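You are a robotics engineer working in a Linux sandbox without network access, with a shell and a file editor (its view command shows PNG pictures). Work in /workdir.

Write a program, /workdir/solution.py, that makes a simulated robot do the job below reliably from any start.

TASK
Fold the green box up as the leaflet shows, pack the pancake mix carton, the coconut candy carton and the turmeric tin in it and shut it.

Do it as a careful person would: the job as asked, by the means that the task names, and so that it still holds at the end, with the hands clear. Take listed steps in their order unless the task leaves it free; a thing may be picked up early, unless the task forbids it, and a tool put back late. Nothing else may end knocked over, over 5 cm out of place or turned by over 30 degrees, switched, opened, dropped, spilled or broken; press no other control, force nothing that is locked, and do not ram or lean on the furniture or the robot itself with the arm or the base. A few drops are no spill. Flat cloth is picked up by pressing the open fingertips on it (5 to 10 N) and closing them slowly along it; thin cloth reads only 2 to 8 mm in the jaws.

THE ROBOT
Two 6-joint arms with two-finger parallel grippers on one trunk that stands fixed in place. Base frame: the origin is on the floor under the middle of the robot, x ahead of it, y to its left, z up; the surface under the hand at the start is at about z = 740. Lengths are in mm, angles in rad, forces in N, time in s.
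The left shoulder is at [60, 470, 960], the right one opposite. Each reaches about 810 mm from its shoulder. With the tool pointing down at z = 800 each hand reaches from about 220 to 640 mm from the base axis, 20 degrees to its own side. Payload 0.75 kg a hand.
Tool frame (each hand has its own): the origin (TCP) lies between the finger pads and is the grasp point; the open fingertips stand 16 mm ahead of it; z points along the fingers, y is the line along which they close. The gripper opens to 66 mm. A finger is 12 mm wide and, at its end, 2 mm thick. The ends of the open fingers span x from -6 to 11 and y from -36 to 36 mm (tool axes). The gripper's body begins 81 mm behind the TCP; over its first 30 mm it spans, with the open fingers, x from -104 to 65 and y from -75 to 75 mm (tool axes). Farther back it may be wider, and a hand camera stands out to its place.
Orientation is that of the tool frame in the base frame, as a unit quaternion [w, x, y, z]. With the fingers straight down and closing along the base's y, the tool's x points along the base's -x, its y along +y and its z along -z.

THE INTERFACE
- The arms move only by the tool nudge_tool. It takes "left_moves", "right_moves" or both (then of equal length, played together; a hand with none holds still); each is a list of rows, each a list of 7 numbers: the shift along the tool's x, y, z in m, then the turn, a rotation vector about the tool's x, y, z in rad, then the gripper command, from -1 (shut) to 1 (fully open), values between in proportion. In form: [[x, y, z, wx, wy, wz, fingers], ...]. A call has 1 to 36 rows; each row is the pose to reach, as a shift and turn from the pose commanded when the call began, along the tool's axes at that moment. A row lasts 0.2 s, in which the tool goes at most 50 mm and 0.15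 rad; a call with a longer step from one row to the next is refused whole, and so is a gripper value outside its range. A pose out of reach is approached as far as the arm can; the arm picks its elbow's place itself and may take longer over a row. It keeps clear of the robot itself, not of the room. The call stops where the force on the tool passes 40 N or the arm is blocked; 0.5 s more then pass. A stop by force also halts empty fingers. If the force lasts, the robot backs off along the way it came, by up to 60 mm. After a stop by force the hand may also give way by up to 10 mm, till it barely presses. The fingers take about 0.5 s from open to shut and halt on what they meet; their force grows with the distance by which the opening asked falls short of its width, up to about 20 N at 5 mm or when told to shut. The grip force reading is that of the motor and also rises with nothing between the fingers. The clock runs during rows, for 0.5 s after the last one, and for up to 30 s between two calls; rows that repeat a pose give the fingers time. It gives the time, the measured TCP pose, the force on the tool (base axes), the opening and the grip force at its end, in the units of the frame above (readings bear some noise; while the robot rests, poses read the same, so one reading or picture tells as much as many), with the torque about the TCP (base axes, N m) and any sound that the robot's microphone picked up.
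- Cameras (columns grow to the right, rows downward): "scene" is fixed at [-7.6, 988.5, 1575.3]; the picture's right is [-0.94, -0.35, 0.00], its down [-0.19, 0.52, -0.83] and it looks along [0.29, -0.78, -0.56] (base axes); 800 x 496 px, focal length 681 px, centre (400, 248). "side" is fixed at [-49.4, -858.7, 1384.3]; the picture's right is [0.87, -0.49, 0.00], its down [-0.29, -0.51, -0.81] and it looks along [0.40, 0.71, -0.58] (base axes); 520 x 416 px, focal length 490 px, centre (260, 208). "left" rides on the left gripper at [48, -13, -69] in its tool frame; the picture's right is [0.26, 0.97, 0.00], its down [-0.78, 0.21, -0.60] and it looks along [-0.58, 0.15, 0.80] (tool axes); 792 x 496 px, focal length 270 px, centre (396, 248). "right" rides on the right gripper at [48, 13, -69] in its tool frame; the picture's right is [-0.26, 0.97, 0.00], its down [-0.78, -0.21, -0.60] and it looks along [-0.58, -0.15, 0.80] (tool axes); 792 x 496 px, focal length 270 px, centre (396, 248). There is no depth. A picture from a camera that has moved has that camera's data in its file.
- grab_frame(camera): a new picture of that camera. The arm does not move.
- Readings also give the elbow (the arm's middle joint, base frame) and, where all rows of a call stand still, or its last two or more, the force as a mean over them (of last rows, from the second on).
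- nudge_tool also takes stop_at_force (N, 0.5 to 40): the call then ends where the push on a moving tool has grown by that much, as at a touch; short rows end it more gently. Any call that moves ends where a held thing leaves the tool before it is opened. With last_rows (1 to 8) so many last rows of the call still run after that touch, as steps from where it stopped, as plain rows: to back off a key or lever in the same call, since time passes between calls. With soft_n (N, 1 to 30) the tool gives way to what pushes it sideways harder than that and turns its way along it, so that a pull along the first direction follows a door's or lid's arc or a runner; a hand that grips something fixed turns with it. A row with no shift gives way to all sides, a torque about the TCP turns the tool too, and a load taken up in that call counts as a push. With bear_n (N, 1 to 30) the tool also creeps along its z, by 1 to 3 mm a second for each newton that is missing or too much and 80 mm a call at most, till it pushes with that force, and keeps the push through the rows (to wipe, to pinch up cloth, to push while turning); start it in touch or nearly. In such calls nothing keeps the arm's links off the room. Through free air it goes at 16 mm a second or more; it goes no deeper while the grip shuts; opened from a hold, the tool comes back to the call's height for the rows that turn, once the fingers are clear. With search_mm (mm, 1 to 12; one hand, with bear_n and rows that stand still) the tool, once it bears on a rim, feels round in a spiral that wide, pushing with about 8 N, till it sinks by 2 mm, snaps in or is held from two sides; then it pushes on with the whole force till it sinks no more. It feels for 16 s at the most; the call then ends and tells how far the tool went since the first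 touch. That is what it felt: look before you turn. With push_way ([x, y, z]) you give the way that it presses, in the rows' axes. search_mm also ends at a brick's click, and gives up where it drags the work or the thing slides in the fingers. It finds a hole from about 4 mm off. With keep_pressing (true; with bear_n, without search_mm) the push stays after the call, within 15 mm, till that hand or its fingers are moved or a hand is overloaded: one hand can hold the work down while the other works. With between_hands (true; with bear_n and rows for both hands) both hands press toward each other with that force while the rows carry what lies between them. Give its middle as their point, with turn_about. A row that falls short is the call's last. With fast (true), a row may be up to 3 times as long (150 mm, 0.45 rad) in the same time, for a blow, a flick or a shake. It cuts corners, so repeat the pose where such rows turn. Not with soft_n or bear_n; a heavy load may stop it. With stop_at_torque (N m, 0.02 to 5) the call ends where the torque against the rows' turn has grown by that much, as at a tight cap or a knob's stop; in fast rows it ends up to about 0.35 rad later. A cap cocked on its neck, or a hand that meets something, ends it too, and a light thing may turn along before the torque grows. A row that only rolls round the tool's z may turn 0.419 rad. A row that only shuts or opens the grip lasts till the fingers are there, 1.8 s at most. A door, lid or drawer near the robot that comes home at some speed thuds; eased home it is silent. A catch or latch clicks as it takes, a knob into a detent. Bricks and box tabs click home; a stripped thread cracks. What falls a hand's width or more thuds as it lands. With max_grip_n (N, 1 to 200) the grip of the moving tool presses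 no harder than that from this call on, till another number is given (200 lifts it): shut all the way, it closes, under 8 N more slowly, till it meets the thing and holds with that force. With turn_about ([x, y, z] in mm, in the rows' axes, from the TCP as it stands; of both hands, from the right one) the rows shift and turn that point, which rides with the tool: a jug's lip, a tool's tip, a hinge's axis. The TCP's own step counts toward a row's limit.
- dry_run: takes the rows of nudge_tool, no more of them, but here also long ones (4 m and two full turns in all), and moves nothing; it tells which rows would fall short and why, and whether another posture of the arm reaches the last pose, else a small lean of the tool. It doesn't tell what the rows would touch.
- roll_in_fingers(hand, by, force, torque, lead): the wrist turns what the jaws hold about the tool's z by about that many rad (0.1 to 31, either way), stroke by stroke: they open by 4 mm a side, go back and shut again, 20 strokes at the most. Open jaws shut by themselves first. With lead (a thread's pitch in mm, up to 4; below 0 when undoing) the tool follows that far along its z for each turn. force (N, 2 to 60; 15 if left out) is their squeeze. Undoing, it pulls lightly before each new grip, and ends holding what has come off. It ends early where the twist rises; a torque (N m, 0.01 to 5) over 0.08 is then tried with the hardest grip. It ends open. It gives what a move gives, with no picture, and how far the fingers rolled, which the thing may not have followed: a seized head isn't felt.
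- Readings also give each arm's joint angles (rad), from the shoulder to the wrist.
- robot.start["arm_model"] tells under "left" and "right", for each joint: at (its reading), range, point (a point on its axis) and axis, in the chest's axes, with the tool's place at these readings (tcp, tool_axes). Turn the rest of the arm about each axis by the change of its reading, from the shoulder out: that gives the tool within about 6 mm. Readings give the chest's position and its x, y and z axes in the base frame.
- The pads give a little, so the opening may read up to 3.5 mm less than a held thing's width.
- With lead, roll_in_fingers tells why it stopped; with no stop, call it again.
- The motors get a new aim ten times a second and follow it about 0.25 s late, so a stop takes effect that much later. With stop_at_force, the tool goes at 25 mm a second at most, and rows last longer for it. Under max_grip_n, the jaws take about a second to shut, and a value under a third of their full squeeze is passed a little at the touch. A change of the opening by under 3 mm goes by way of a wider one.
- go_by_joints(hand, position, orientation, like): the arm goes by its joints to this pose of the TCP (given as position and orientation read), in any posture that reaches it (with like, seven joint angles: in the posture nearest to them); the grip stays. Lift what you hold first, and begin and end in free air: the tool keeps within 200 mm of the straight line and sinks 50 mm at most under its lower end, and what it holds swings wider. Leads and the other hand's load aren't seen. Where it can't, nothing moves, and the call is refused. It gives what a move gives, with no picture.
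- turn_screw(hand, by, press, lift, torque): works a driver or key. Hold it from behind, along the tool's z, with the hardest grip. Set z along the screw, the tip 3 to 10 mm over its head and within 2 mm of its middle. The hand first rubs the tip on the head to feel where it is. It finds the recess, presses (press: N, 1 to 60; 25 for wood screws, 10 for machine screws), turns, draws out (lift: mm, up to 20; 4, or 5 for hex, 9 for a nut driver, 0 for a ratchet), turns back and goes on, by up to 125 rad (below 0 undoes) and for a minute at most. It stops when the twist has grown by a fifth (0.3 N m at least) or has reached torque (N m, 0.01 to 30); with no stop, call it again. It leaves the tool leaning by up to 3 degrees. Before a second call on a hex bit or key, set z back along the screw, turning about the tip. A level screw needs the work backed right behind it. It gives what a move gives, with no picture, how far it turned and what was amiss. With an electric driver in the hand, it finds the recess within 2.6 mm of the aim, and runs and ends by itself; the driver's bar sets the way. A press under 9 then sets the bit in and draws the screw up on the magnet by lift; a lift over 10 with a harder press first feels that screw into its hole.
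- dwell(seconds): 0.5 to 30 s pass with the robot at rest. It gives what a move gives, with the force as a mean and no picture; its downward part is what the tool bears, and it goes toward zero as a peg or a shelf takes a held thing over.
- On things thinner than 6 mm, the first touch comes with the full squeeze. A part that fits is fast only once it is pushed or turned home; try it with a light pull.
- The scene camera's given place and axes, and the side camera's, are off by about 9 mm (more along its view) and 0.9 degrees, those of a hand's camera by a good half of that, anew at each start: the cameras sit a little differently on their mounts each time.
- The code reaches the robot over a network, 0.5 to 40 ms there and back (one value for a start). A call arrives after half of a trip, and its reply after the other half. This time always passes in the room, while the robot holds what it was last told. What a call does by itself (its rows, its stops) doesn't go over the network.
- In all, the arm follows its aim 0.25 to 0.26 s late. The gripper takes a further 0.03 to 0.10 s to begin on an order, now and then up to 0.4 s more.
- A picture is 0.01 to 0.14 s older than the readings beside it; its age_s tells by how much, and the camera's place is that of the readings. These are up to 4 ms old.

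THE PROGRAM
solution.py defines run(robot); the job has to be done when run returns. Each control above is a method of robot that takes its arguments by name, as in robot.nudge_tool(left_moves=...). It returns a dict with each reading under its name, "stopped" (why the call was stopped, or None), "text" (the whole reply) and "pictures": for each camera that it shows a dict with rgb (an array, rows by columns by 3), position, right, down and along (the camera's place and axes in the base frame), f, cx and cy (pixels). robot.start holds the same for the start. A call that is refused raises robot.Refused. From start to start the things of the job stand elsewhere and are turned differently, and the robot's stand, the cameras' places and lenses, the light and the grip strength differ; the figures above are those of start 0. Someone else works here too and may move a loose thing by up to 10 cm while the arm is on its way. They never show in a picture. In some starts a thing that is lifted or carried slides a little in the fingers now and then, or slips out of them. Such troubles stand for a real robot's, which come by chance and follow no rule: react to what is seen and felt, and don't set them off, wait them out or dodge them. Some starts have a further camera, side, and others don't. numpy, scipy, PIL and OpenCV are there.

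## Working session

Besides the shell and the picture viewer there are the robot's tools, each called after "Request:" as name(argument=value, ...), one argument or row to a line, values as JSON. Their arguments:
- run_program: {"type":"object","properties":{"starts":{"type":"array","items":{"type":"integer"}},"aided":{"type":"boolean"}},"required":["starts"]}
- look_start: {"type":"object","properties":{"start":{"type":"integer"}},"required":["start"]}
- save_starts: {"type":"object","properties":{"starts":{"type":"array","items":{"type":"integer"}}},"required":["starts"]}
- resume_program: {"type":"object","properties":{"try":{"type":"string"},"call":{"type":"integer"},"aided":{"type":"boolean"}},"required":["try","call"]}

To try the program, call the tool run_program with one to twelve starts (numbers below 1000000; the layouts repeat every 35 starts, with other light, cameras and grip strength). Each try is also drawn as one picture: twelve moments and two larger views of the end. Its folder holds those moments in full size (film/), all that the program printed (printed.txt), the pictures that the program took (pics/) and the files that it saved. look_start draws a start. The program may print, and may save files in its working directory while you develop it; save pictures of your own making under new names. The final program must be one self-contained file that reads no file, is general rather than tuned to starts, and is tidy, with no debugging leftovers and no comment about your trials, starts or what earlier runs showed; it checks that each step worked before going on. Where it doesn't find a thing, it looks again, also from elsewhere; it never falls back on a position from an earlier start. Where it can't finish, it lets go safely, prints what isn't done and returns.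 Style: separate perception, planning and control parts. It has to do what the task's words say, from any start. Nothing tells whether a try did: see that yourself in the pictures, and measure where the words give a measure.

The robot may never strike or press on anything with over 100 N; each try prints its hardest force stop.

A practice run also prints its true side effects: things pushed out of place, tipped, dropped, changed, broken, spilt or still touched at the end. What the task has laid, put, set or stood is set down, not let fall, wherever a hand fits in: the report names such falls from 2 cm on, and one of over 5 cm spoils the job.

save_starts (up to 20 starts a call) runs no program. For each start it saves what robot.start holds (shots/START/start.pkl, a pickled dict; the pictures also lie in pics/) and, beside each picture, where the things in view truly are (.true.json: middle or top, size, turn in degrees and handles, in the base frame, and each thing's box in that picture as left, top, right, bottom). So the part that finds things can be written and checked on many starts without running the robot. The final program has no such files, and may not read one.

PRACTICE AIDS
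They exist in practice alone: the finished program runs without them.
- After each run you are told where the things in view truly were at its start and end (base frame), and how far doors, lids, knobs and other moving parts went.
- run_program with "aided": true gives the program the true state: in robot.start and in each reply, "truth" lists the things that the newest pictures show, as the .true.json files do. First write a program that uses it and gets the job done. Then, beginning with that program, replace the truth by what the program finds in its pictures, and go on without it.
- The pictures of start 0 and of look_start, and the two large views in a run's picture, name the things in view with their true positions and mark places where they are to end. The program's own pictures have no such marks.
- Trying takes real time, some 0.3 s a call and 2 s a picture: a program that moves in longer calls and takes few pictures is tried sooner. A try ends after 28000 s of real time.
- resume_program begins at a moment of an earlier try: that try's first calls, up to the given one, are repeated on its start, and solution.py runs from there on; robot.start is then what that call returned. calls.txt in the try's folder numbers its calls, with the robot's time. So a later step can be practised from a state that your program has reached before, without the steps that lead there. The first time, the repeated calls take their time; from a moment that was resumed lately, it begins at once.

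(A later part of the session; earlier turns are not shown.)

```bash
cd /workdir; cat src/d_control.py src/e_job.py
```

```text
# =====================================================================================
# CONTROL: the two hands
# =====================================================================================

class Hand:
    """One arm's state: what it was told, what it reads, and how far its joints trail."""

    STIFFNESS = np.array([230.0, 230.0, 230.0, 115.0, 115.0, 60.0]) * 1000

    def __init__(self, name, start):
        self.name = name
        self.arm = Arm(name, start)
        self.calibration = Calibration(self.arm)
        self.read(start)
        self.told = self.aim = self.q = np.array(start["arm_model"][name]["at"])[Arm.JOINTS]
        self.way = np.zeros(6)
        self.strain = np.zeros(6)
        self.grip = 66.0
        self.trail = {1: np.array([-.003, -.009, -.007, -.005, -.002, -.005]),
                      -1: np.array([.003, .0048, .003, .005, .007, .005])}

    def read(self, reply):
        q = np.array(reply[self.name + "_joint angles"])[Arm.JOINTS]
        tcp = self.arm.tool(q)[:3, 3]
        J = self.arm.levers(q, tcp)
        self.q = q + J @ np.linalg.solve(J.T @ J + 1e5 * np.eye(3), reply[self.name + "_position"] - tcp)
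        self.force = np.array(reply[self.name + "_wrist_force"])
        self.moment = np.array(reply[self.name + "_moment"])
        self.width = reply[self.name + "_grip_width"]

    @property
    def pose(self):
        """Where the tool truly is."""
        return self.calibration.tool(self.q)

    @property
    def goal(self):
        """Where the tool was last sent."""
        return self.calibration.tool(self.aim)

    def restart_from(self, way):
        """Let the next path begin at a way point, so that the joints take up their friction as from there."""
        self.aim = self.calibration.joints(way.T, self.aim)

    def strain_for(self, q, way):
        """How far beyond their places the joints have to be told, to exert a way point's force."""
        return self.arm.levers(q, apply(self.arm.tool(q), way.at)) @ way.push / self.STIFFNESS

    def trail_scale(self, q, way):
        """A shoulder that lifts trails in proportion to the weight that it bears."""
        scale = np.ones(6)
        if way[1] < 0:
            scale[1] = max(self.arm.weight_torques(q)[1], 2.0)
        return scale

    def expected_trail(self, q, way):
        return np.where(way > 0, self.trail[1], np.where(way < 0, self.trail[-1], 0)) * self.trail_scale(q, way)

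    def learn_trail(self, joints):
        """Take in how far the given joints trail after a move through free air."""
        seen = (self.q - self.told) / self.trail_scale(self.q, self.way)
        for j in np.flatnonzero(joints):
            self.trail[self.way[j]][j] += 0.35 * (seen[j] - self.trail[self.way[j]][j])


class Hands:
    """Moves the hands along paths of true poses, making up for the joints' friction."""

    def __init__(self, robot):
        self.robot = robot
        self.hand = {name: Hand(name, robot.start) for name in HANDS}
        self.heard = ""
        self.carrying = False

    def __getitem__(self, name):
        return self.hand[name]

    def look(self, camera):
        picture = self.robot.grab_frame(camera=camera)["pictures"][camera]
        if camera in HANDS:
            return View(picture, self[camera].calibration, self[camera].q)
        return View(picture)

    def move(self, paths, step=25.0, free=True, **options):
        """Play paths (hand: list of poses or way points) together, way point by way point."""
        paths = {h: [w if isinstance(w, Way) else Way(w) for w in path] for h, path in paths.items()}
        count = max(len(path) for path in paths.values())
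        now = {h: (self[h].goal, self[h].aim, self[h].grip, self[h].strain) for h in paths}
        rows = {h: [] for h in paths}
        for k in range(count):
            targets = {h: path[min(k, len(path) - 1)] for h, path in paths.items()}
            gaps = np.array([apart(now[h][0], targets[h].T) for h in paths])
            pieces = int(max(gaps[:, 0].max() / step, gaps[:, 1].max() / min(0.1, step / 120))) + 1
            for h, way in targets.items():
                start, q, grip_was, strain_was = now[h]
                grip = grip_was if way.grip is None else way.grip
                for share in np.arange(1, pieces + 1) / pieces:
                    q = self[h].calibration.joints(blend(start, way.T, share), q)
                    if q is None:
                        raise Failed(f"the {h} hand cannot reach {np.round(way.T[:3, 3])}")
                    strain = strain_was + (self[h].strain_for(q, way) - strain_was) * share
                    rows[h].append((q, grip_was + (grip - grip_was) * share, strain))
                now[h] = (way.T, q, grip, strain)
        return self.play(rows, free, **options)

    def balls(self, name):
        return arm_balls(self[name].arm, self[name].q, self[name].grip)

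    def go(self, name, way, obstacles):
        """Go to a way point through free air, around some balls and the other arm."""
        hand = self[name]
        way = way if isinstance(way, Way) else Way(way)
        grip = hand.grip if way.grip is None else way.grip
        q = hand.calibration.joints(way.T)
        if q is None:
            raise Failed(f"the {name} hand cannot reach {np.round(way.T[:3, 3])}")
        path, least = plan_route(hand.arm, hand.aim, q, max(grip, hand.grip),
                                 np.vstack([obstacles, self.balls(other(name))]))
        if least < 4:
            raise Failed(f"the {name} hand has no free way to {np.round(way.T[:3, 3])}")
        return self.play({name: [(q, grip, np.zeros(6)) for q in path]})

    def set_grip(self, name, widths, force):
        """Move the fingers alone, one opening a row, with no more than some force."""
        return self.send({name: [(self[name].told, width) for width in widths]}, max_grip_n=force)

    def play(self, rows, free=True, slew=1.0, **options):
        """Send rows of joint angles, openings and strains, each joint told ahead by what it will trail."""
        orders, travel = {}, {}
        for h, path in rows.items():
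            hand = self[h]
            orders[h], travel[h], loose, mark = [], np.zeros(6), hand.told - hand.strain, hand.aim.copy()
            lead = loose - hand.aim
            for q, grip, strain in path:
                change = q - mark
                moves = np.abs(change) > np.where(change * hand.way > 0, 0.0, 0.0015)
                way = np.where(moves, np.sign(change), hand.way)
                travel[h] = np.where(way == hand.way, travel[h], 0) + np.abs(change) * moves
                loose = np.where(moves, q - hand.expected_trail(q, way), loose)
                mark, hand.way = np.where(moves, q, mark), way
                lead = lead + np.clip(loose - q - lead, -slew, slew)
                orders[h].append((q + lead + strain, grip))
            hand.aim, hand.strain = path[-1][0], path[-1][2]
        reply = self.send(orders, **options)
        if free and not reply["stopped"]:
            for h in rows:
                if not self[h].strain.any():
                    self[h].learn_trail((travel[h] > 0.03) & (self[h].way != 0))
        return reply

    def send(self, orders, **options):
        """Turn orders into the robot's rows, in as many calls as it takes."""
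        names = list(orders)
        last = {h: self[h].told for h in names}
        steps = []
        for k in range(len(orders[names[0]])):
            gaps = np.array([apart(self[h].arm.tool(last[h]), self[h].arm.tool(orders[h][k][0])) for h in names])
            pieces = int(max(gaps[:, 0].max() / 46, gaps[:, 1].max() / 0.135)) + 1
            for i in range(1, pieces + 1):
                steps.append({h: (last[h] + (orders[h][k][0] - last[h]) * i / pieces, orders[h][k][1]) for h in names})
            last = {h: orders[h][k][0] for h in names}
        while steps:
            batch, moves = steps[:36], {}
            for h in batch[0]:
                back = inverse(self[h].arm.tool(self[h].told))
                shifts = [(back @ self[h].arm.tool(s[h][0]), s[h][1]) for s in batch]
                moves[h + "_moves"] = [[*map(float, D[:3, 3] / 1000), *map(float, turn_vector(D[:3, :3])),
                                        float(np.clip(grip / 33 - 1, -1, 1))] for D, grip in shifts]
                self[h].told, self[h].grip = batch[-1][h]
            reply = self.robot.nudge_tool(**moves, **options)
            self.take(reply)
            why = reply["stopped"] or ("a pose was out of reach" if "out of reach" in reply["text"] else "")
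            if why:
                print("stopped:", why, [self[h].force for h in HANDS])  # DEBUG
                holding = {h: (self[h].told, self[h].grip) for h in HANDS}
                for hand in self.hand.values():
                    hand.told = hand.q
                if "held thing left" in why and not self.carrying:
                    done = int(re.search(r"row (\d+)", why)[1]) if "row" in why else len(batch)
                    rest = [holding | step for step in steps[min(done, len(steps) - 1):]]
                    return self.send({h: [step[h] for step in rest] for h in HANDS}, **options)
                for hand in self.hand.values():
                    hand.aim, hand.way, hand.strain = hand.q, np.zeros(6), np.zeros(6)
                raise Stopped(why)
            steps = steps[36:]
        return reply

    def dwell(self, seconds):
        self.take(self.robot.dwell(seconds=seconds))

    def take(self, reply):
        self.reply = reply
        for hand in self.hand.values():
            hand.read(reply)
        for line in reply["text"].split("\n"):
            if "sound" in line or "click" in line or "heard" in line:
                self.heard += line + "\n"
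                print("HEARD", line)  # DEBUG

    def settle(self, *names, within=0.8):
        """Take out what is left between goal and reading, in free air."""
        for _ in range(3):
            orders = {}
            for h in names:
                hand = self[h]
                distance, angle = apart(hand.pose, hand.goal)
                if distance > within or angle > 0.015:
                    miss = hand.aim - hand.q
                    moves = np.abs(miss) > np.array([.001, .001, .0015, .004, .003, .008])
                    way = np.where(moves, np.sign(miss), hand.way)
                    told = np.where(way == hand.way, hand.told + miss * moves,
                                    hand.aim - 0.9 * hand.expected_trail(hand.aim, way))
                    hand.way = way
                    orders[h] = [(told, hand.grip)]
            if not orders:
                return
            self.send(orders)


# =====================================================================================
# CONTROL: the job
# =====================================================================================

class Job:
    def __init__(self, robot):
        self.hands = Hands(robot)
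        self.arms = {h: self.hands[h].arm for h in HANDS}
        self.box = None
        self.fixed = np.zeros((0, 4))
        self.places, self.packed = {}, []

    def angle(self, name):
        """How far a crease is folded, in degrees. The two creases of the wall's top count as one."""
        return np.degrees(self.box.angles[name] + (self.box.angles["inner"] if name == "top" else 0))

    def go(self, name, way):
        self.hands.go(name, way, np.vstack([self.fixed, standing_balls(self.box)]))

    def park(self, name):
        point = np.array([330.0, 380.0 * self.arms[name].side, 900.0])
        self.go(name, Way(pose(point, leaning(self.arms[name], point, 0)), OPEN))

    def press(self, ways, force):
        """Bring hands down on way points till each bears with about this force."""
        hands = self.hands
        for h, way in ways.items():
            self.go(h, way.shifted(35 * Z))
        push = dict.fromkeys(ways, 0.6 * force)
        hands.move({h: [w.shifted(8 * Z)] for h, w in ways.items()})
        hands.move({h: [w, w.shifted(0 * Z, -Z * push[h] / 2), w.shifted(0 * Z, -Z * push[h])]
                    for h, w in ways.items()}, step=6, free=False)
        for _ in range(4):
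            off = [h for h in ways if abs(hands[h].force[2] - force) > 3]
            if not off:
                break
            for h in off:
                push[h] = max(push[h] + np.clip(0.8 * (force - hands[h].force[2]), -6, 8), 0.5 * force)
            hands.move({h: [ways[h].shifted(0 * Z, -Z * push[h])] for h in off}, free=False)
        print("press", {h: (hands[h].force, round(push[h], 1)) for h in ways})  # DEBUG
        return push

    def let_up(self, *names):
        goals = {h: self.hands[h].goal for h in names}
        self.hands.move({h: [T, pose(10 * Z) @ T, pose(45 * Z) @ T] for h, T in goals.items()}, step=12, free=False)

    def drag(self, place):
        """Slide the blank to a place with a hand at each end of its floor."""
        plans, spots = {}, {"left": (0, -140, CARD), "right": (0, 170, CARD)}
        for h, spot in spots.items():
            start, end = apply(self.box.place, spot), apply(place, spot)
            options = pin_options(self.arms[h], [(0, start)], end - start)
            plans[h] = best_of(rank(self.arms[h], options, [(self.fixed, 15, 0), (standing_balls(self.box), 10, 0)]), "sliding the blank")[0]
        push = self.press(plans, 14)
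        hands = self.hands
        first = {h: hands[h].pose[:3, 3] for h in HANDS}
        shifts = {h: [apply(blend(self.box.place, place, share), spot) - apply(self.box.place, spot)
                      for share in np.linspace(0.125, 1, 8)] for h, spot in spots.items()}
        hands.move({h: [plans[h].shifted(s, -Z * push[h]) for s in shifts[h]] for h in HANDS}, step=8, free=False)
        lead = dict.fromkeys(HANDS, 0 * Z)
        for _ in range(3):
            short = {h: (shifts[h][-1] - hands[h].pose[:3, 3] + first[h]) * (1, 1, 0) for h in HANDS}
            print("short", np.round(list(short.values())), [hands[h].force for h in HANDS])  # DEBUG
            if max(map(np.linalg.norm, short.values())) < 3:
                break
            lead = {h: lead[h] + short[h] for h in HANDS}
            hands.move({h: [plans[h].shifted(shifts[h][-1] + lead[h], -Z * push[h])] for h in HANDS}, step=5, free=False)
        for hand in (hands[h] for h in HANDS):
            hand.aim = hand.q
        self.let_up(*HANDS)
        self.locate()

    def touch_down(self, name, way):
        """Lower a hand toward a way point in small steps, till it rests lightly on what lies about there."""
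        hands, hand = self.hands, self.hands[name]
        hands.move({name: [way.shifted(10 * Z), way.shifted(5 * Z)]}, step=4, free=False)
        free, lowest, unmoved = hand.force[2], hand.pose[2, 3], 0
        for height in np.arange(3.8, -9, -1.2):
            hands.move({name: [way.shifted(height * Z)]}, free=False)
            unmoved = (unmoved + 1) * (hand.pose[2, 3] > lowest - 0.4)
            lowest = hand.pose[2, 3]
            if unmoved and hand.force[2] > free + 6 - 1.5 * unmoved:
                break

    def catch_edge(self, worker, stance, angle):
        """Set the outer fingertip low beside a panel's free edge and shut it softly against the edge."""
        edge = stance.edge(angle)
        if edge[1] > 16:
            self.hands.move({worker: [stance.way(stance.OUTER, *(edge + (5, -12)), SCOOP)]}, step=8)
        else:
            self.touch_down(worker, stance.way(stance.OUTER, edge[0] + 5, -CARD / 2, SCOOP))
        self.hands.set_grip(worker, [0.0] * (6 if angle < 30 else 1), 4)
        self.report("edge w%.0f" % self.hands[worker].width, worker, stance)  # DEBUG

    def nudge_edge(self, worker, stance, angle):
        """Raise a caught edge by the little that its crease's friction keeps up, and let it go."""
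        hands, hand = self.hands, self.hands[worker]
        first = stance.place(hand.pose, stance.OUTER, hand.width)[1]
        hand.restart_from(holding_way(stance, angle, first - 7))
        up = first - 4
        for _ in range(18):
            hands.move({worker: [holding_way(stance, angle, up)]}, step=1.0, free=False, slew=0.012)
            if stance.place(hand.pose, stance.OUTER, hand.width)[1] > first + 1.3:
                break
            up += 0.7 + 0.35 * np.clip(hand.force[2], 0, 6)
        self.report("nudged", worker, stance)  # DEBUG
        hands.set_grip(worker, [OPEN] * 2, 200)

    def lift_panel(self, worker, stance):
        """Carry a panel's edge up its arc by friction, till it stands steeply with the fingertip well behind it.

        The very tip holds little, so a flat panel is first nudged up and then taken lower.
        """
        hands, hand, angle = self.hands, self.hands[worker], self.angle(stance.name)
        hands.move({worker: [stance.way(stance.OUTER, *(stance.edge(angle) + (9, 9)), SCOOP)]}, max_grip_n=200)
        hands.settle(worker)
        self.catch_edge(worker, stance, angle)
        if angle < 3:
            self.nudge_edge(worker, stance, angle)
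            self.catch_edge(worker, stance, angle)
        first = stance.place(hand.pose, stance.OUTER, hand.width)[1]
        top, rise = max(62.0, angle + 5), first - stance.edge(angle)[1] - 1
        hand.restart_from(holding_way(stance, angle, first - 7))
        ways = [holding_way(stance, angle, first - low, 5) for low in (5, 5, 3, 3, 3)]
        ways += [holding_way(stance, a, stance.edge(a)[1] + rise, 5)
                 for a in angle + (top - angle) * np.linspace(0, 1, int((top - angle) / 2.3) + 2) ** 1.25]
        ways += [holding_way(stance, top + 4, stance.edge(top)[1] + min(rise, -9), 5)]
        hands.move({worker: ways}, step=4, free=False, slew=0.008, max_grip_n=5)
        self.report("raised w%.0f" % hand.width, worker, stance)  # DEBUG

    def get_behind(self, worker, stance):
        """Lift a panel till it is seen to lean on the fingertip. Gives the stance as the box then lies."""
        for _ in range(6):
            self.locate()
            rest = self.angle(stance.name)
            self.lift_panel(worker, stance.on(self.box))
            self.locate()
            stance, hand = stance.on(self.box), self.hands[worker]
            tip = stance.place(hand.pose, stance.OUTER, hand.width)
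            if self.angle(stance.name) > max(52, rest + 2):
                return stance
            self.hands.set_grip(worker, [OPEN], 200)
            self.hands.move({worker: [stance.way(stance.OUTER, out, stance.length + 12, SCOOP)
                                      for out in (tip[0] + 20, stance.length + 9)]}, step=12, free=False)
        raise Failed(f"the {stance.name} could not be lifted")

    def push_over(self, worker, stance, final, hold):
        """Fold a raised panel over to some degrees, and hold it there."""
        hands, hand, finger = self.hands, self.hands[worker], stance.OUTER
        radius = stance.length - 10

        def tip():
            return stance.place(hand.pose, finger, hand.width)

        hand.grip = hand.width
        ways = over_ways(stance, np.linspace(max(self.angle(stance.name), 72) + 8, 132, 6))
        hands.move({worker: ways}, step=6, free=False, max_grip_n=200)
        self.report("over", worker, stance)  # DEBUG
        aim, goal = polar(radius, 132, CARD / 2), polar(radius, final, CARD / 2)
        aim += (aim - tip()).clip(-5, 5) * (1, 0)
        for _ in range(8):
            miss = tip()[1] - goal[1]
            if miss < 1:
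                break
            aim += np.clip(min(0.7 * miss + 1.5, (30 - np.linalg.norm(hand.force)) / 2), 0, 10) * np.array([-0.45, -1])
            hands.move({worker: [stance.way(finger, *aim, SCOOP / 2, AJAR, (-3, -5))] * 6}, step=3, free=False)
            self.report("down", worker, stance)  # DEBUG
        hands.dwell(hold)
        self.report("held", worker, stance)  # DEBUG
        ways = [stance.way(finger, *polar(radius - 3, a, 6), SCOOP / 2, AJAR) for a in np.linspace(final - 15, 100, 3)]
        ways += [stance.way(finger, 12, up, SCOOP / 2, AJAR) for up in (radius, stance.length + 25)]
        hands.move({worker: ways}, step=12, free=False)
        self.report("done", worker, stance)  # DEBUG

    def fold_over(self, name, final, hold):
        """Crease a panel so far over that it springs back to about upright."""
        worker, stance, pin = plan_fold(self.arms, self.box, name, self.fixed)
        print("==", name, worker, stance.along, stance.lean, stance.flip, "pin", np.round(apply(inverse(stance.frame) @ pin.T, pin.at)), np.round(pin.T[:3, 2], 2))  # DEBUG
        self.park(other(worker))
        self.go(worker, stance.way(stance.OUTER, stance.length + 8, stance.length + 10, SCOOP))
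        self.press({other(worker): pin}, 22)
        self.push_over(worker, self.get_behind(worker, stance), final, hold)
        self.let_up(other(worker))
        self.locate()

    def turn_ear(self, worker, name, hold, final):
        """Pinch an ear and turn it about its crease to some degrees."""
        hands, angle = self.hands, self.angle(name)
        start = ear_ways(self.box, name, *hold, [angle], 30.0)[0]
        self.go(worker, start.shifted(50 * Z))
        hands.move({worker: [start]}, step=12)
        hands.settle(worker)
        first = max(angle, EAR_GRIPPED)
        hands.move({worker: ear_ways(self.box, name, *hold, np.linspace(angle, first + 0.1, 4), 18.0)}, step=10, free=False)
        hands.set_grip(worker, [0.0] * 5, 10)
        there = ear_ways(self.box, name, *hold, np.linspace(first, final, 20))
        hands.move({worker: there}, step=25, free=False)
        hands.dwell(2.5)
        print(name, hold, "pushed", np.degrees(true_box(hands).angles[name]).round(), np.degrees(true_box(hands).angles[PANELS[name].parent]).round(), hands[worker].force, hands[worker].width, apart(hands[worker].pose, there[-1].T))  # DEBUG
        back = ear_ways(self.box, name, *hold, [-90, *np.linspace(final, 90, 7)])[2:]
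        free = Way(back[-1].T, 24.0)
        hands.move({worker: back + [free, free, free, free.shifted(50 * Z)]}, step=25, free=False, max_grip_n=200)

    def fold_ears(self, end, final):
        worker, holds, pin = plan_ears(self.arms, self.box, end, self.fixed)
        self.park(worker)
        self.press({other(worker): pin}, 15)
        for name, hold in holds.items():
            self.locate()
            self.turn_ear(worker, name, hold, final)
        self.let_up(other(worker))
        self.locate()

    def curl_inner_wall(self, stance):
        """Crease the inner wall till its edge stands well off the table."""
        inner = Stance(self.box, "top", 0, stance.lean, stance.flip)
        self.go("left", inner.way(inner.OUTER, inner.length + 8, inner.length + 10, SCOOP))
        inner = self.get_behind("left", inner)
        self.hands["left"].grip = self.hands["left"].width
        ways = [inner.way(inner.OUTER, out, 45, SCOOP, 40.0, (-4, 0)) for out in (16, 6, 35, 64)]
        self.hands.move({"left": ways[:2]}, step=6, free=False, max_grip_n=200)
        self.report("curled", "left", inner)  # DEBUG
        self.hands.move({"left": [way.shifted(0 * Z) for way in ways[2:]] + [ways[-1].shifted(25 * Z)]}, step=10, free=False)

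    def fold_front(self):
        hands = self.hands
        stance, pin = plan_front(self.arms, self.box, self.fixed)
        print("== front", stance.lean, stance.flip, "pin", np.round(apply(inverse(self.box.place) @ pin.T, pin.at)), np.round(pin.T[:3, 2], 2))  # DEBUG
        self.park("left")
        self.press({"right": pin}, 22)
        self.curl_inner_wall(stance)
        self.locate()
        state(self)  # DEBUG
        stance = stance.on(self.box)
        ways = rolling_ways(stance, self.angle("front"), self.angle("top"))
        self.go("left", ways[0].shifted(30 * Z + 15 * stance.frame[:3, 0]))
        hands.move({"left": ways[:1]}, step=10)
        for way in ways[1:]:
            hands.move({"left": [way]}, step=6, free=False)
            b = true_box(hands, True); print("inner", np.round(stance.on(b).place(hands["left"].pose, -1, hands["left"].width)), "w%.0f" % hands["left"].width, "F", np.round(stance.across(hands["left"].force)), [round(np.degrees(b.angles[n])) for n in ("front", "top", "inner", "near side", "far side", "near front ear", "far front ear")], np.round(b.place[:2, 3]))  # DEBUG
        self.snap_tabs(stance)
        self.let_up("left")
        self.seat_tabs()
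        self.let_up("right")
        self.locate()

    def snap_tabs(self, stance):
        """Pinch the double wall low down and ease it upward, till the tabs ride over the floor into their slots."""
        hands = self.hands

        def pinch(up, width):
            return Way(stance.way(stance.MIDDLE, -7 - width / 14, up, 0, 0).T, width)

        for _ in range(2):
            hands.move({"left": [pinch(25, 26), pinch(8, 28)] + [pinch(8, 0)] * 5}, step=3, free=False)
            for up in (13, 17):
                hands.move({"left": [pinch(up, 0)] * 3}, step=3, free=False)
                print("snap", hands["left"].width)  # DEBUG
                if hands["left"].width < 11:
                    hands.set_grip("left", [14, 20, 30], 200)
                    return
        raise Failed("the tabs did not go into their slots")

    def seat_tabs(self):
        self.press({"left": wall_hold(self.box, 0, 0.0, True)}, 27)
        self.hands.dwell(2)
        print("seated", np.degrees([true_box(self.hands).angles[n] for n in ("front", "top", "inner")]).round())  # DEBUG
        self.let_up("left")

    def pack(self, name):
        hands = self.hands
        place = self.places[name]
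        others = [good_balls(n, T) for n, T in self.places.items() if n != name and n not in self.packed]
        worker, hold, berth = plan_carry(self.arms, name, place, self.box, np.vstack([self.fixed, *others]))
        hand, width = hands[worker], GOODS[name].size[1]
        self.park(other(worker))
        self.go(worker, Way(pose(55 * Z) @ place @ hold, OPEN))
        hands.move({worker: [pose(28 * Z) @ place @ hold]})
        hands.settle(worker)
        hands.move({worker: [place @ hold]}, step=8)
        hands.set_grip(worker, [0.0] * 3, 200)
        print(name, worker, "width", hand.width, hand.force)  # DEBUG
        ways = [pose(Z * up) @ T @ hold for T, up in ((place, 70), (berth, 70))]
        hands.move({worker: ways}, step=20, free=False)
        hands.settle(worker)
        hands.move({worker: [pose(12 * Z) @ berth @ hold]}, step=10, free=False)
        hands.settle(worker)
        hands.move({worker: [pose(-1 * Z) @ berth @ hold]}, step=4, free=False)
        hands.set_grip(worker, [width + 7] * 3, 200)
        self.let_up(worker)
        self.packed.append(name)
        self.locate()
        print("at", np.round(apply(inverse(self.box.place), self.places[name][:3, 3]), 1))  # DEBUG

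    def tow(self, place):
        """Pull the box to a place by its front wall."""
        hands = self.hands
        self.go("left", wall_hold(self.box, -25, 34.0))
        hands.move({"left": [wall_hold(self.box, 20, 34.0)]}, step=12)
        hands.set_grip("left", [0.0] * 3, 200)
        there = Box(place, self.box.angles)
        hands.move({"left": [wall_hold(there, 19, 0.0)]}, step=12, free=False)
        hands.set_grip("left", [34.0] * 2, 200)
        self.let_up("left")
        self.locate()
```

Request:
resume_program(
  try="runs/048_start12",
  call=397,
  aided=true,
)

```text
start 12: the program crashed; ended at 1054 s after 230 calls; force stops 0; side effects: kit box lid is still touched; picture: runs/049_start12/film.png
truly, at the start (base frame, mm): green box middle [459.0, 78.0, 741.0], turned -175.0 degrees; pancake mix carton middle [408.0, -432.0, 752.0], turned -172.0 degrees; green box inside top [459.0, 76.0, 743.0], turned -175.0 degrees; coconut candy carton middle [631.0, 349.0, 750.0], turned -27.0 degrees; turmeric tin middle [300.0, 374.0, 751.0], turned -114.0 degrees; green box right back ear middle [353.0, -55.0, 741.0], turned to 0.0 degrees (shut 90.0, open 0.0); green box right lid wing middle [374.0, -176.0, 741.0], turned to 0.0 degrees (shut 90.0, open 0.0); green box back wall middle [470.0, -45.0, 741.0], turned to -0.0 degrees (shut 90.0, open 0.0); green box right front ear middle [330.0, 189.0, 741.0], turned to -0.0 degrees (shut 90.0, open 0.0); green box right side middle [341.0, 67.0, 741.0], turned to 0.0 degrees (shut 90.0, open 0.0); green box lid middle [481.0, -162.0, 741.0], turned to 0.0 degrees (shut 90.0, open 0.0); green box inner wall middle [441.0, 260.0, 741.0], turned to -0.0 degrees (shut 90.0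, open 0.0); green box wall top middle [444.0, 230.0, 741.0], turned to -0.0 degrees (shut 90.0, open 0.0); green box front wall middle [447.0, 201.0, 741.0], turned to -0.0 degrees (shut 90.0, open 0.0); green box lid flap middle [492.0, -275.0, 741.0], turned to 0.0 degrees (shut 90.0, open 0.0); green box left back ear middle [588.0, -33.0, 741.0], turned to 0.0 degrees (shut 90.0, open 0.0)
truly, at the end (base frame, mm): green box middle [385.0, 161.0, 741.0], turned -179.0 degrees; pancake mix carton middle [343.0, 160.0, 755.0], turned 89.0 degrees; green box inside top [385.0, 160.0, 743.0], turned -179.0 degrees; coconut candy carton middle [419.0, 187.0, 753.0], turned -88.0 degrees; turmeric tin middle [419.0, 108.0, 754.0], turned -117.0 degrees; green box lid flap middle [394.0, -193.0, 741.0], turned to 0.2 degrees (shut 90.0, open 0.0); green box lid middle [391.0, -80.0, 741.0], turned to -0.0 degrees (shut 90.0, open 0.0); green box left lid wing middle [499.0, -81.0, 741.0], turned to 0.1 degrees (shut 90.0, open 0.0); green box right lid wing middle [284.0, -86.0, 741.0], turned to 0.2 degrees (shut 90.0, open 0.0); green box back wall middle [388.0, 38.0, 741.0], turned to 0.0 degrees (shut 90.0, open 0.0); green box right back ear middle [326.0, 66.0, 768.0], turned to 89.3 degrees (shut 90.0, open 0.0); green box left back ear middle [450.0, 69.0, 768.0], turned to 89.3 degrees (shut 90.0, open 0.0); green box right side middle [294.0, 159.0, 768.0], turned to 90.0 degrees (shut 90.0, open 0.0); green box left side middle [477.0, 164.0, 768.0], turned to 89.6 degrees (shut 90.0, open 0.0); leaflet middle [771.0, 62.0, 873.0], turned -83.0 degrees; green box inner wall middle [383.0, 251.0, 768.0], turned to 86.5 degrees (shut 90.0, open 0.0)
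truly, parts that move: green box right back ear turns from 90 (shut) to 0 (open) degrees: 0 at the start, 0 to 89.7 on the way, 89.3 at the end; green box right lid wing turns from 90 (shut) to 0 (open) degrees: 0 at the start, 0 to 0.2 on the way, 0.2 at the end; green box back wall turns from 90 (shut) to 0 (open) degrees: -0 at the start, -0 to 0.1 on the way, 0 at the end; green box right front ear turns from 90 (shut) to 0 (open) degrees: -0 at the start, -0 to -0 on the way, -0 at the end; green box right side turns from 90 (shut) to 0 (open) degrees: 0 at the start, 0 to 90.3 on the way, 90 at the end; green box lid turns from 90 (shut) to 0 (open) degrees: 0 at the start, -0.1 to 0 on the way, -0 at the end; green box inner wall turns from 90 (shut) to 0 (open) degrees: -0 at the start, -0 to 109.3 on the way, 86.5 at the end; green box wall top turns from 90 (shut) to 0 (open) degrees: -0 at the start, -0 to 94.8 on the way, 93.1 at the end
, 'inner': 86, 'near side': 90, 'near back ear': 90, 'far side': 90, 'far back ear': 90}
  plan the far wing 6.0
== far wing right -78 10 1 pin [-105.    0.    1.] [ 0.29 -0.58 -0.77]
press {'left': (array([ 1. , -0.1, 21.4]), np.float64(17.9))}
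edge w0 tip [-5.4  3.1] r,u -5.4 3.1 F [1. 2.] ang 0.1 [0. 0.]
nudged tip [-8.5  4.7] r,u -8.4 4.7 F [ 1. -2.] ang 0.1 [0. 0.]
edge w0 tip [-5.1  2.9] r,u -5.1 3.0 F [0. 1.] ang 0.1 [0. 0.]
raised w0 tip [-22.6  22.4] r,u -22.6 22.5 F [-0.  0.] ang 0.1 [0. 0.]
edge w1 tip [-4.9  2.9] r,u -4.9 2.9 F [-3.  0.] ang 0.1 [0. 0.]
nudged tip [-6.   4.6] r,u -6.0 4.6 F [ 3. -2.] ang 0.1 [0. 0.]
edge w0 tip [-4.2  2.8] r,u -4.2 2.8 F [1. 1.] ang 0.1 [0. 0.]
raised w0 tip [-22.8  21.9] r,u -22.7 21.9 F [0. 1.] ang 0.1 [0. 0.]
edge w0 tip [-4.1  1.5] r,u -4.1 1.5 F [2. 1.] ang 0.1 [0. 0.]
nudged tip [-7.9  3.1] r,u -7.9 3.1 F [ 1. -1.] ang 0.1 [0. 0.]
edge w0 tip [-3.6  3. ] r,u -3.6 3.0 F [-0.  1.] ang 0.1 [0. 1.]
raised w0 tip [-22.2  22. ] r,u -22.2 22.0 F [1. 2.] ang 0.1 [0. 1.]
edge w0 tip [-2.7  2.2] r,u -2.7 2.2 F [-1.  2.] ang 0.1 [0. 0.]
nudged tip [-7.4  3.6] r,u -7.4 3.6 F [ 3. -2.] ang 0.1 [0. 0.]
edge w0 tip [-4.2  3.2] r,u -4.2 3.2 F [1. 1.] ang 0.1 [0. 0.]
raised w0 tip [-20.8  23.5] r,u -20.7 23.5 F [2. 1.] ang 0.1 [0. 0.]
edge w0 tip [-4.2  1.4] r,u -4.2 1.4 F [0. 3.] ang 0.1 [0. 0.]
nudged tip [-6.8  2.8] r,u -6.8 2.8 F [ 2. -2.] ang 0.1 [0. 0.]
edge w0 tip [-3.   4.4] r,u -3.0 4.4 F [-2. -0.] ang 0.1 [0. 0.]
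raised w0 tip [-21.1  21.6] r,u -21.0 21.7 F [-0.  1.] ang 0.1 [0. 0.]
edge w0 tip [-3.6  3.4] r,u -3.6 3.4 F [ 1. -0.] ang 0.1 [0. 0.]
nudged tip [-6.9  4.7] r,u -6.8 4.7 F [ 4. -1.] ang 0.1 [0. 0.]
edge w0 tip [-2.9  3.2] r,u -2.9 3.2 F [-1.  2.] ang 0.1 [0. 0.]
raised w0 tip [-22.  22.] r,u -22.0 22.0 F [-1.  1.] ang 0.1 [0. 0.]
Traceback (most recent call last):
  File "solution.py", line 1461, in run
    J.fold_over(n,a,5); state(J)
    ~~~~~~~~~~~^^^^^^^
  File "solution.py", line 1219, in fold_over
    self.push_over(worker, self.get_behind(worker, stance), final, hold)
                           ~~~~~~~~~~~~~~~^^^^^^^^^^^^^^^^
  File "solution.py", line 1182, in get_behind
    raise Failed(f"the {stance.name} could not be lifted")
<run_path>.Failed: the far wing could not be lifted
```

```bash
cd /workdir; head -30 runs/049_start12/printed.txt; grep -n "wing" runs/049_start12/printed.txt | head
```

```text
resumed at 688.10_385.5_-46.3.pkl off 0.40
STATE [390.  -1.] -177 {'front': 90, 'top': 77, 'inner': 102, 'near side': 90, 'near back ear': 90, 'far side': 90, 'far back ear': 90}
HEARD heard: click, click
press {'left': (array([ 2.8, -3.4, 25.2]), np.float64(20.0))}
seated [90. 95. 84.]
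STATE [389.  -1.] -177 {'front': 90, 'top': 95, 'inner': 84, 'near side': 90, 'near back ear': 90, 'far side': 90, 'far back ear': 90}
  plan packing the pancake mix carton 1.1
pancake mix carton right width 54.2 [ 0.7 -0.9 10.7]
at [35.2  2.2  3. ]
  plan packing the coconut candy carton 1.1
coconut candy carton left width 44.1 [-0.8  1.7  8.4]
at [-35.3 -24.2   3. ]
  plan packing the turmeric tin 3.6
turmeric tin left width 51.6 [-1.9 -0.3  4.3]
at [-32.2  54.8   3. ]
STATE [385. 160.] -179 {'front': 90, 'top': 93, 'inner': 86, 'near side': 90, 'near back ear': 90, 'far side': 90, 'far back ear': 90}
  plan the far wing 6.0
== far wing right -78 10 1 pin [-105.    0.    1.] [ 0.29 -0.58 -0.77]
press {'left': (array([ 1. , -0.1, 21.4]), np.float64(17.9))}
edge w0 tip [-5.4  3.1] r,u -5.4 3.1 F [1. 2.] ang 0.1 [0. 0.]
nudged tip [-8.5  4.7] r,u -8.4 4.7 F [ 1. -2.] ang 0.1 [0. 0.]
edge w0 tip [-5.1  2.9] r,u -5.1 3.0 F [0. 1.] ang 0.1 [0. 0.]
raised w0 tip [-22.6  22.4] r,u -22.6 22.5 F [-0.  0.] ang 0.1 [0. 0.]
edge w1 tip [-4.9  2.9] r,u -4.9 2.9 F [-3.  0.] ang 0.1 [0. 0.]
nudged tip [-6.   4.6] r,u -6.0 4.6 F [ 3. -2.] ang 0.1 [0. 0.]
edge w0 tip [-4.2  2.8] r,u -4.2 2.8 F [1. 1.] ang 0.1 [0. 0.]
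raised w0 tip [-22.8  21.9] r,u -22.7 21.9 F [0. 1.] ang 0.1 [0. 0.]
edge w0 tip [-4.1  1.5] r,u -4.1 1.5 F [2. 1.] ang 0.1 [0. 0.]
nudged tip [-7.9  3.1] r,u -7.9 3.1 F [ 1. -1.] ang 0.1 [0. 0.]
edge w0 tip [-3.6  3. ] r,u -3.6 3.0 F [-0.  1.] ang 0.1 [0. 1.]
17:  plan the far wing 6.0
18:== far wing right -78 10 1 pin [-105.    0.    1.] [ 0.29 -0.58 -0.77]
57:<run_path>.Failed: the far wing could not be lifted
```

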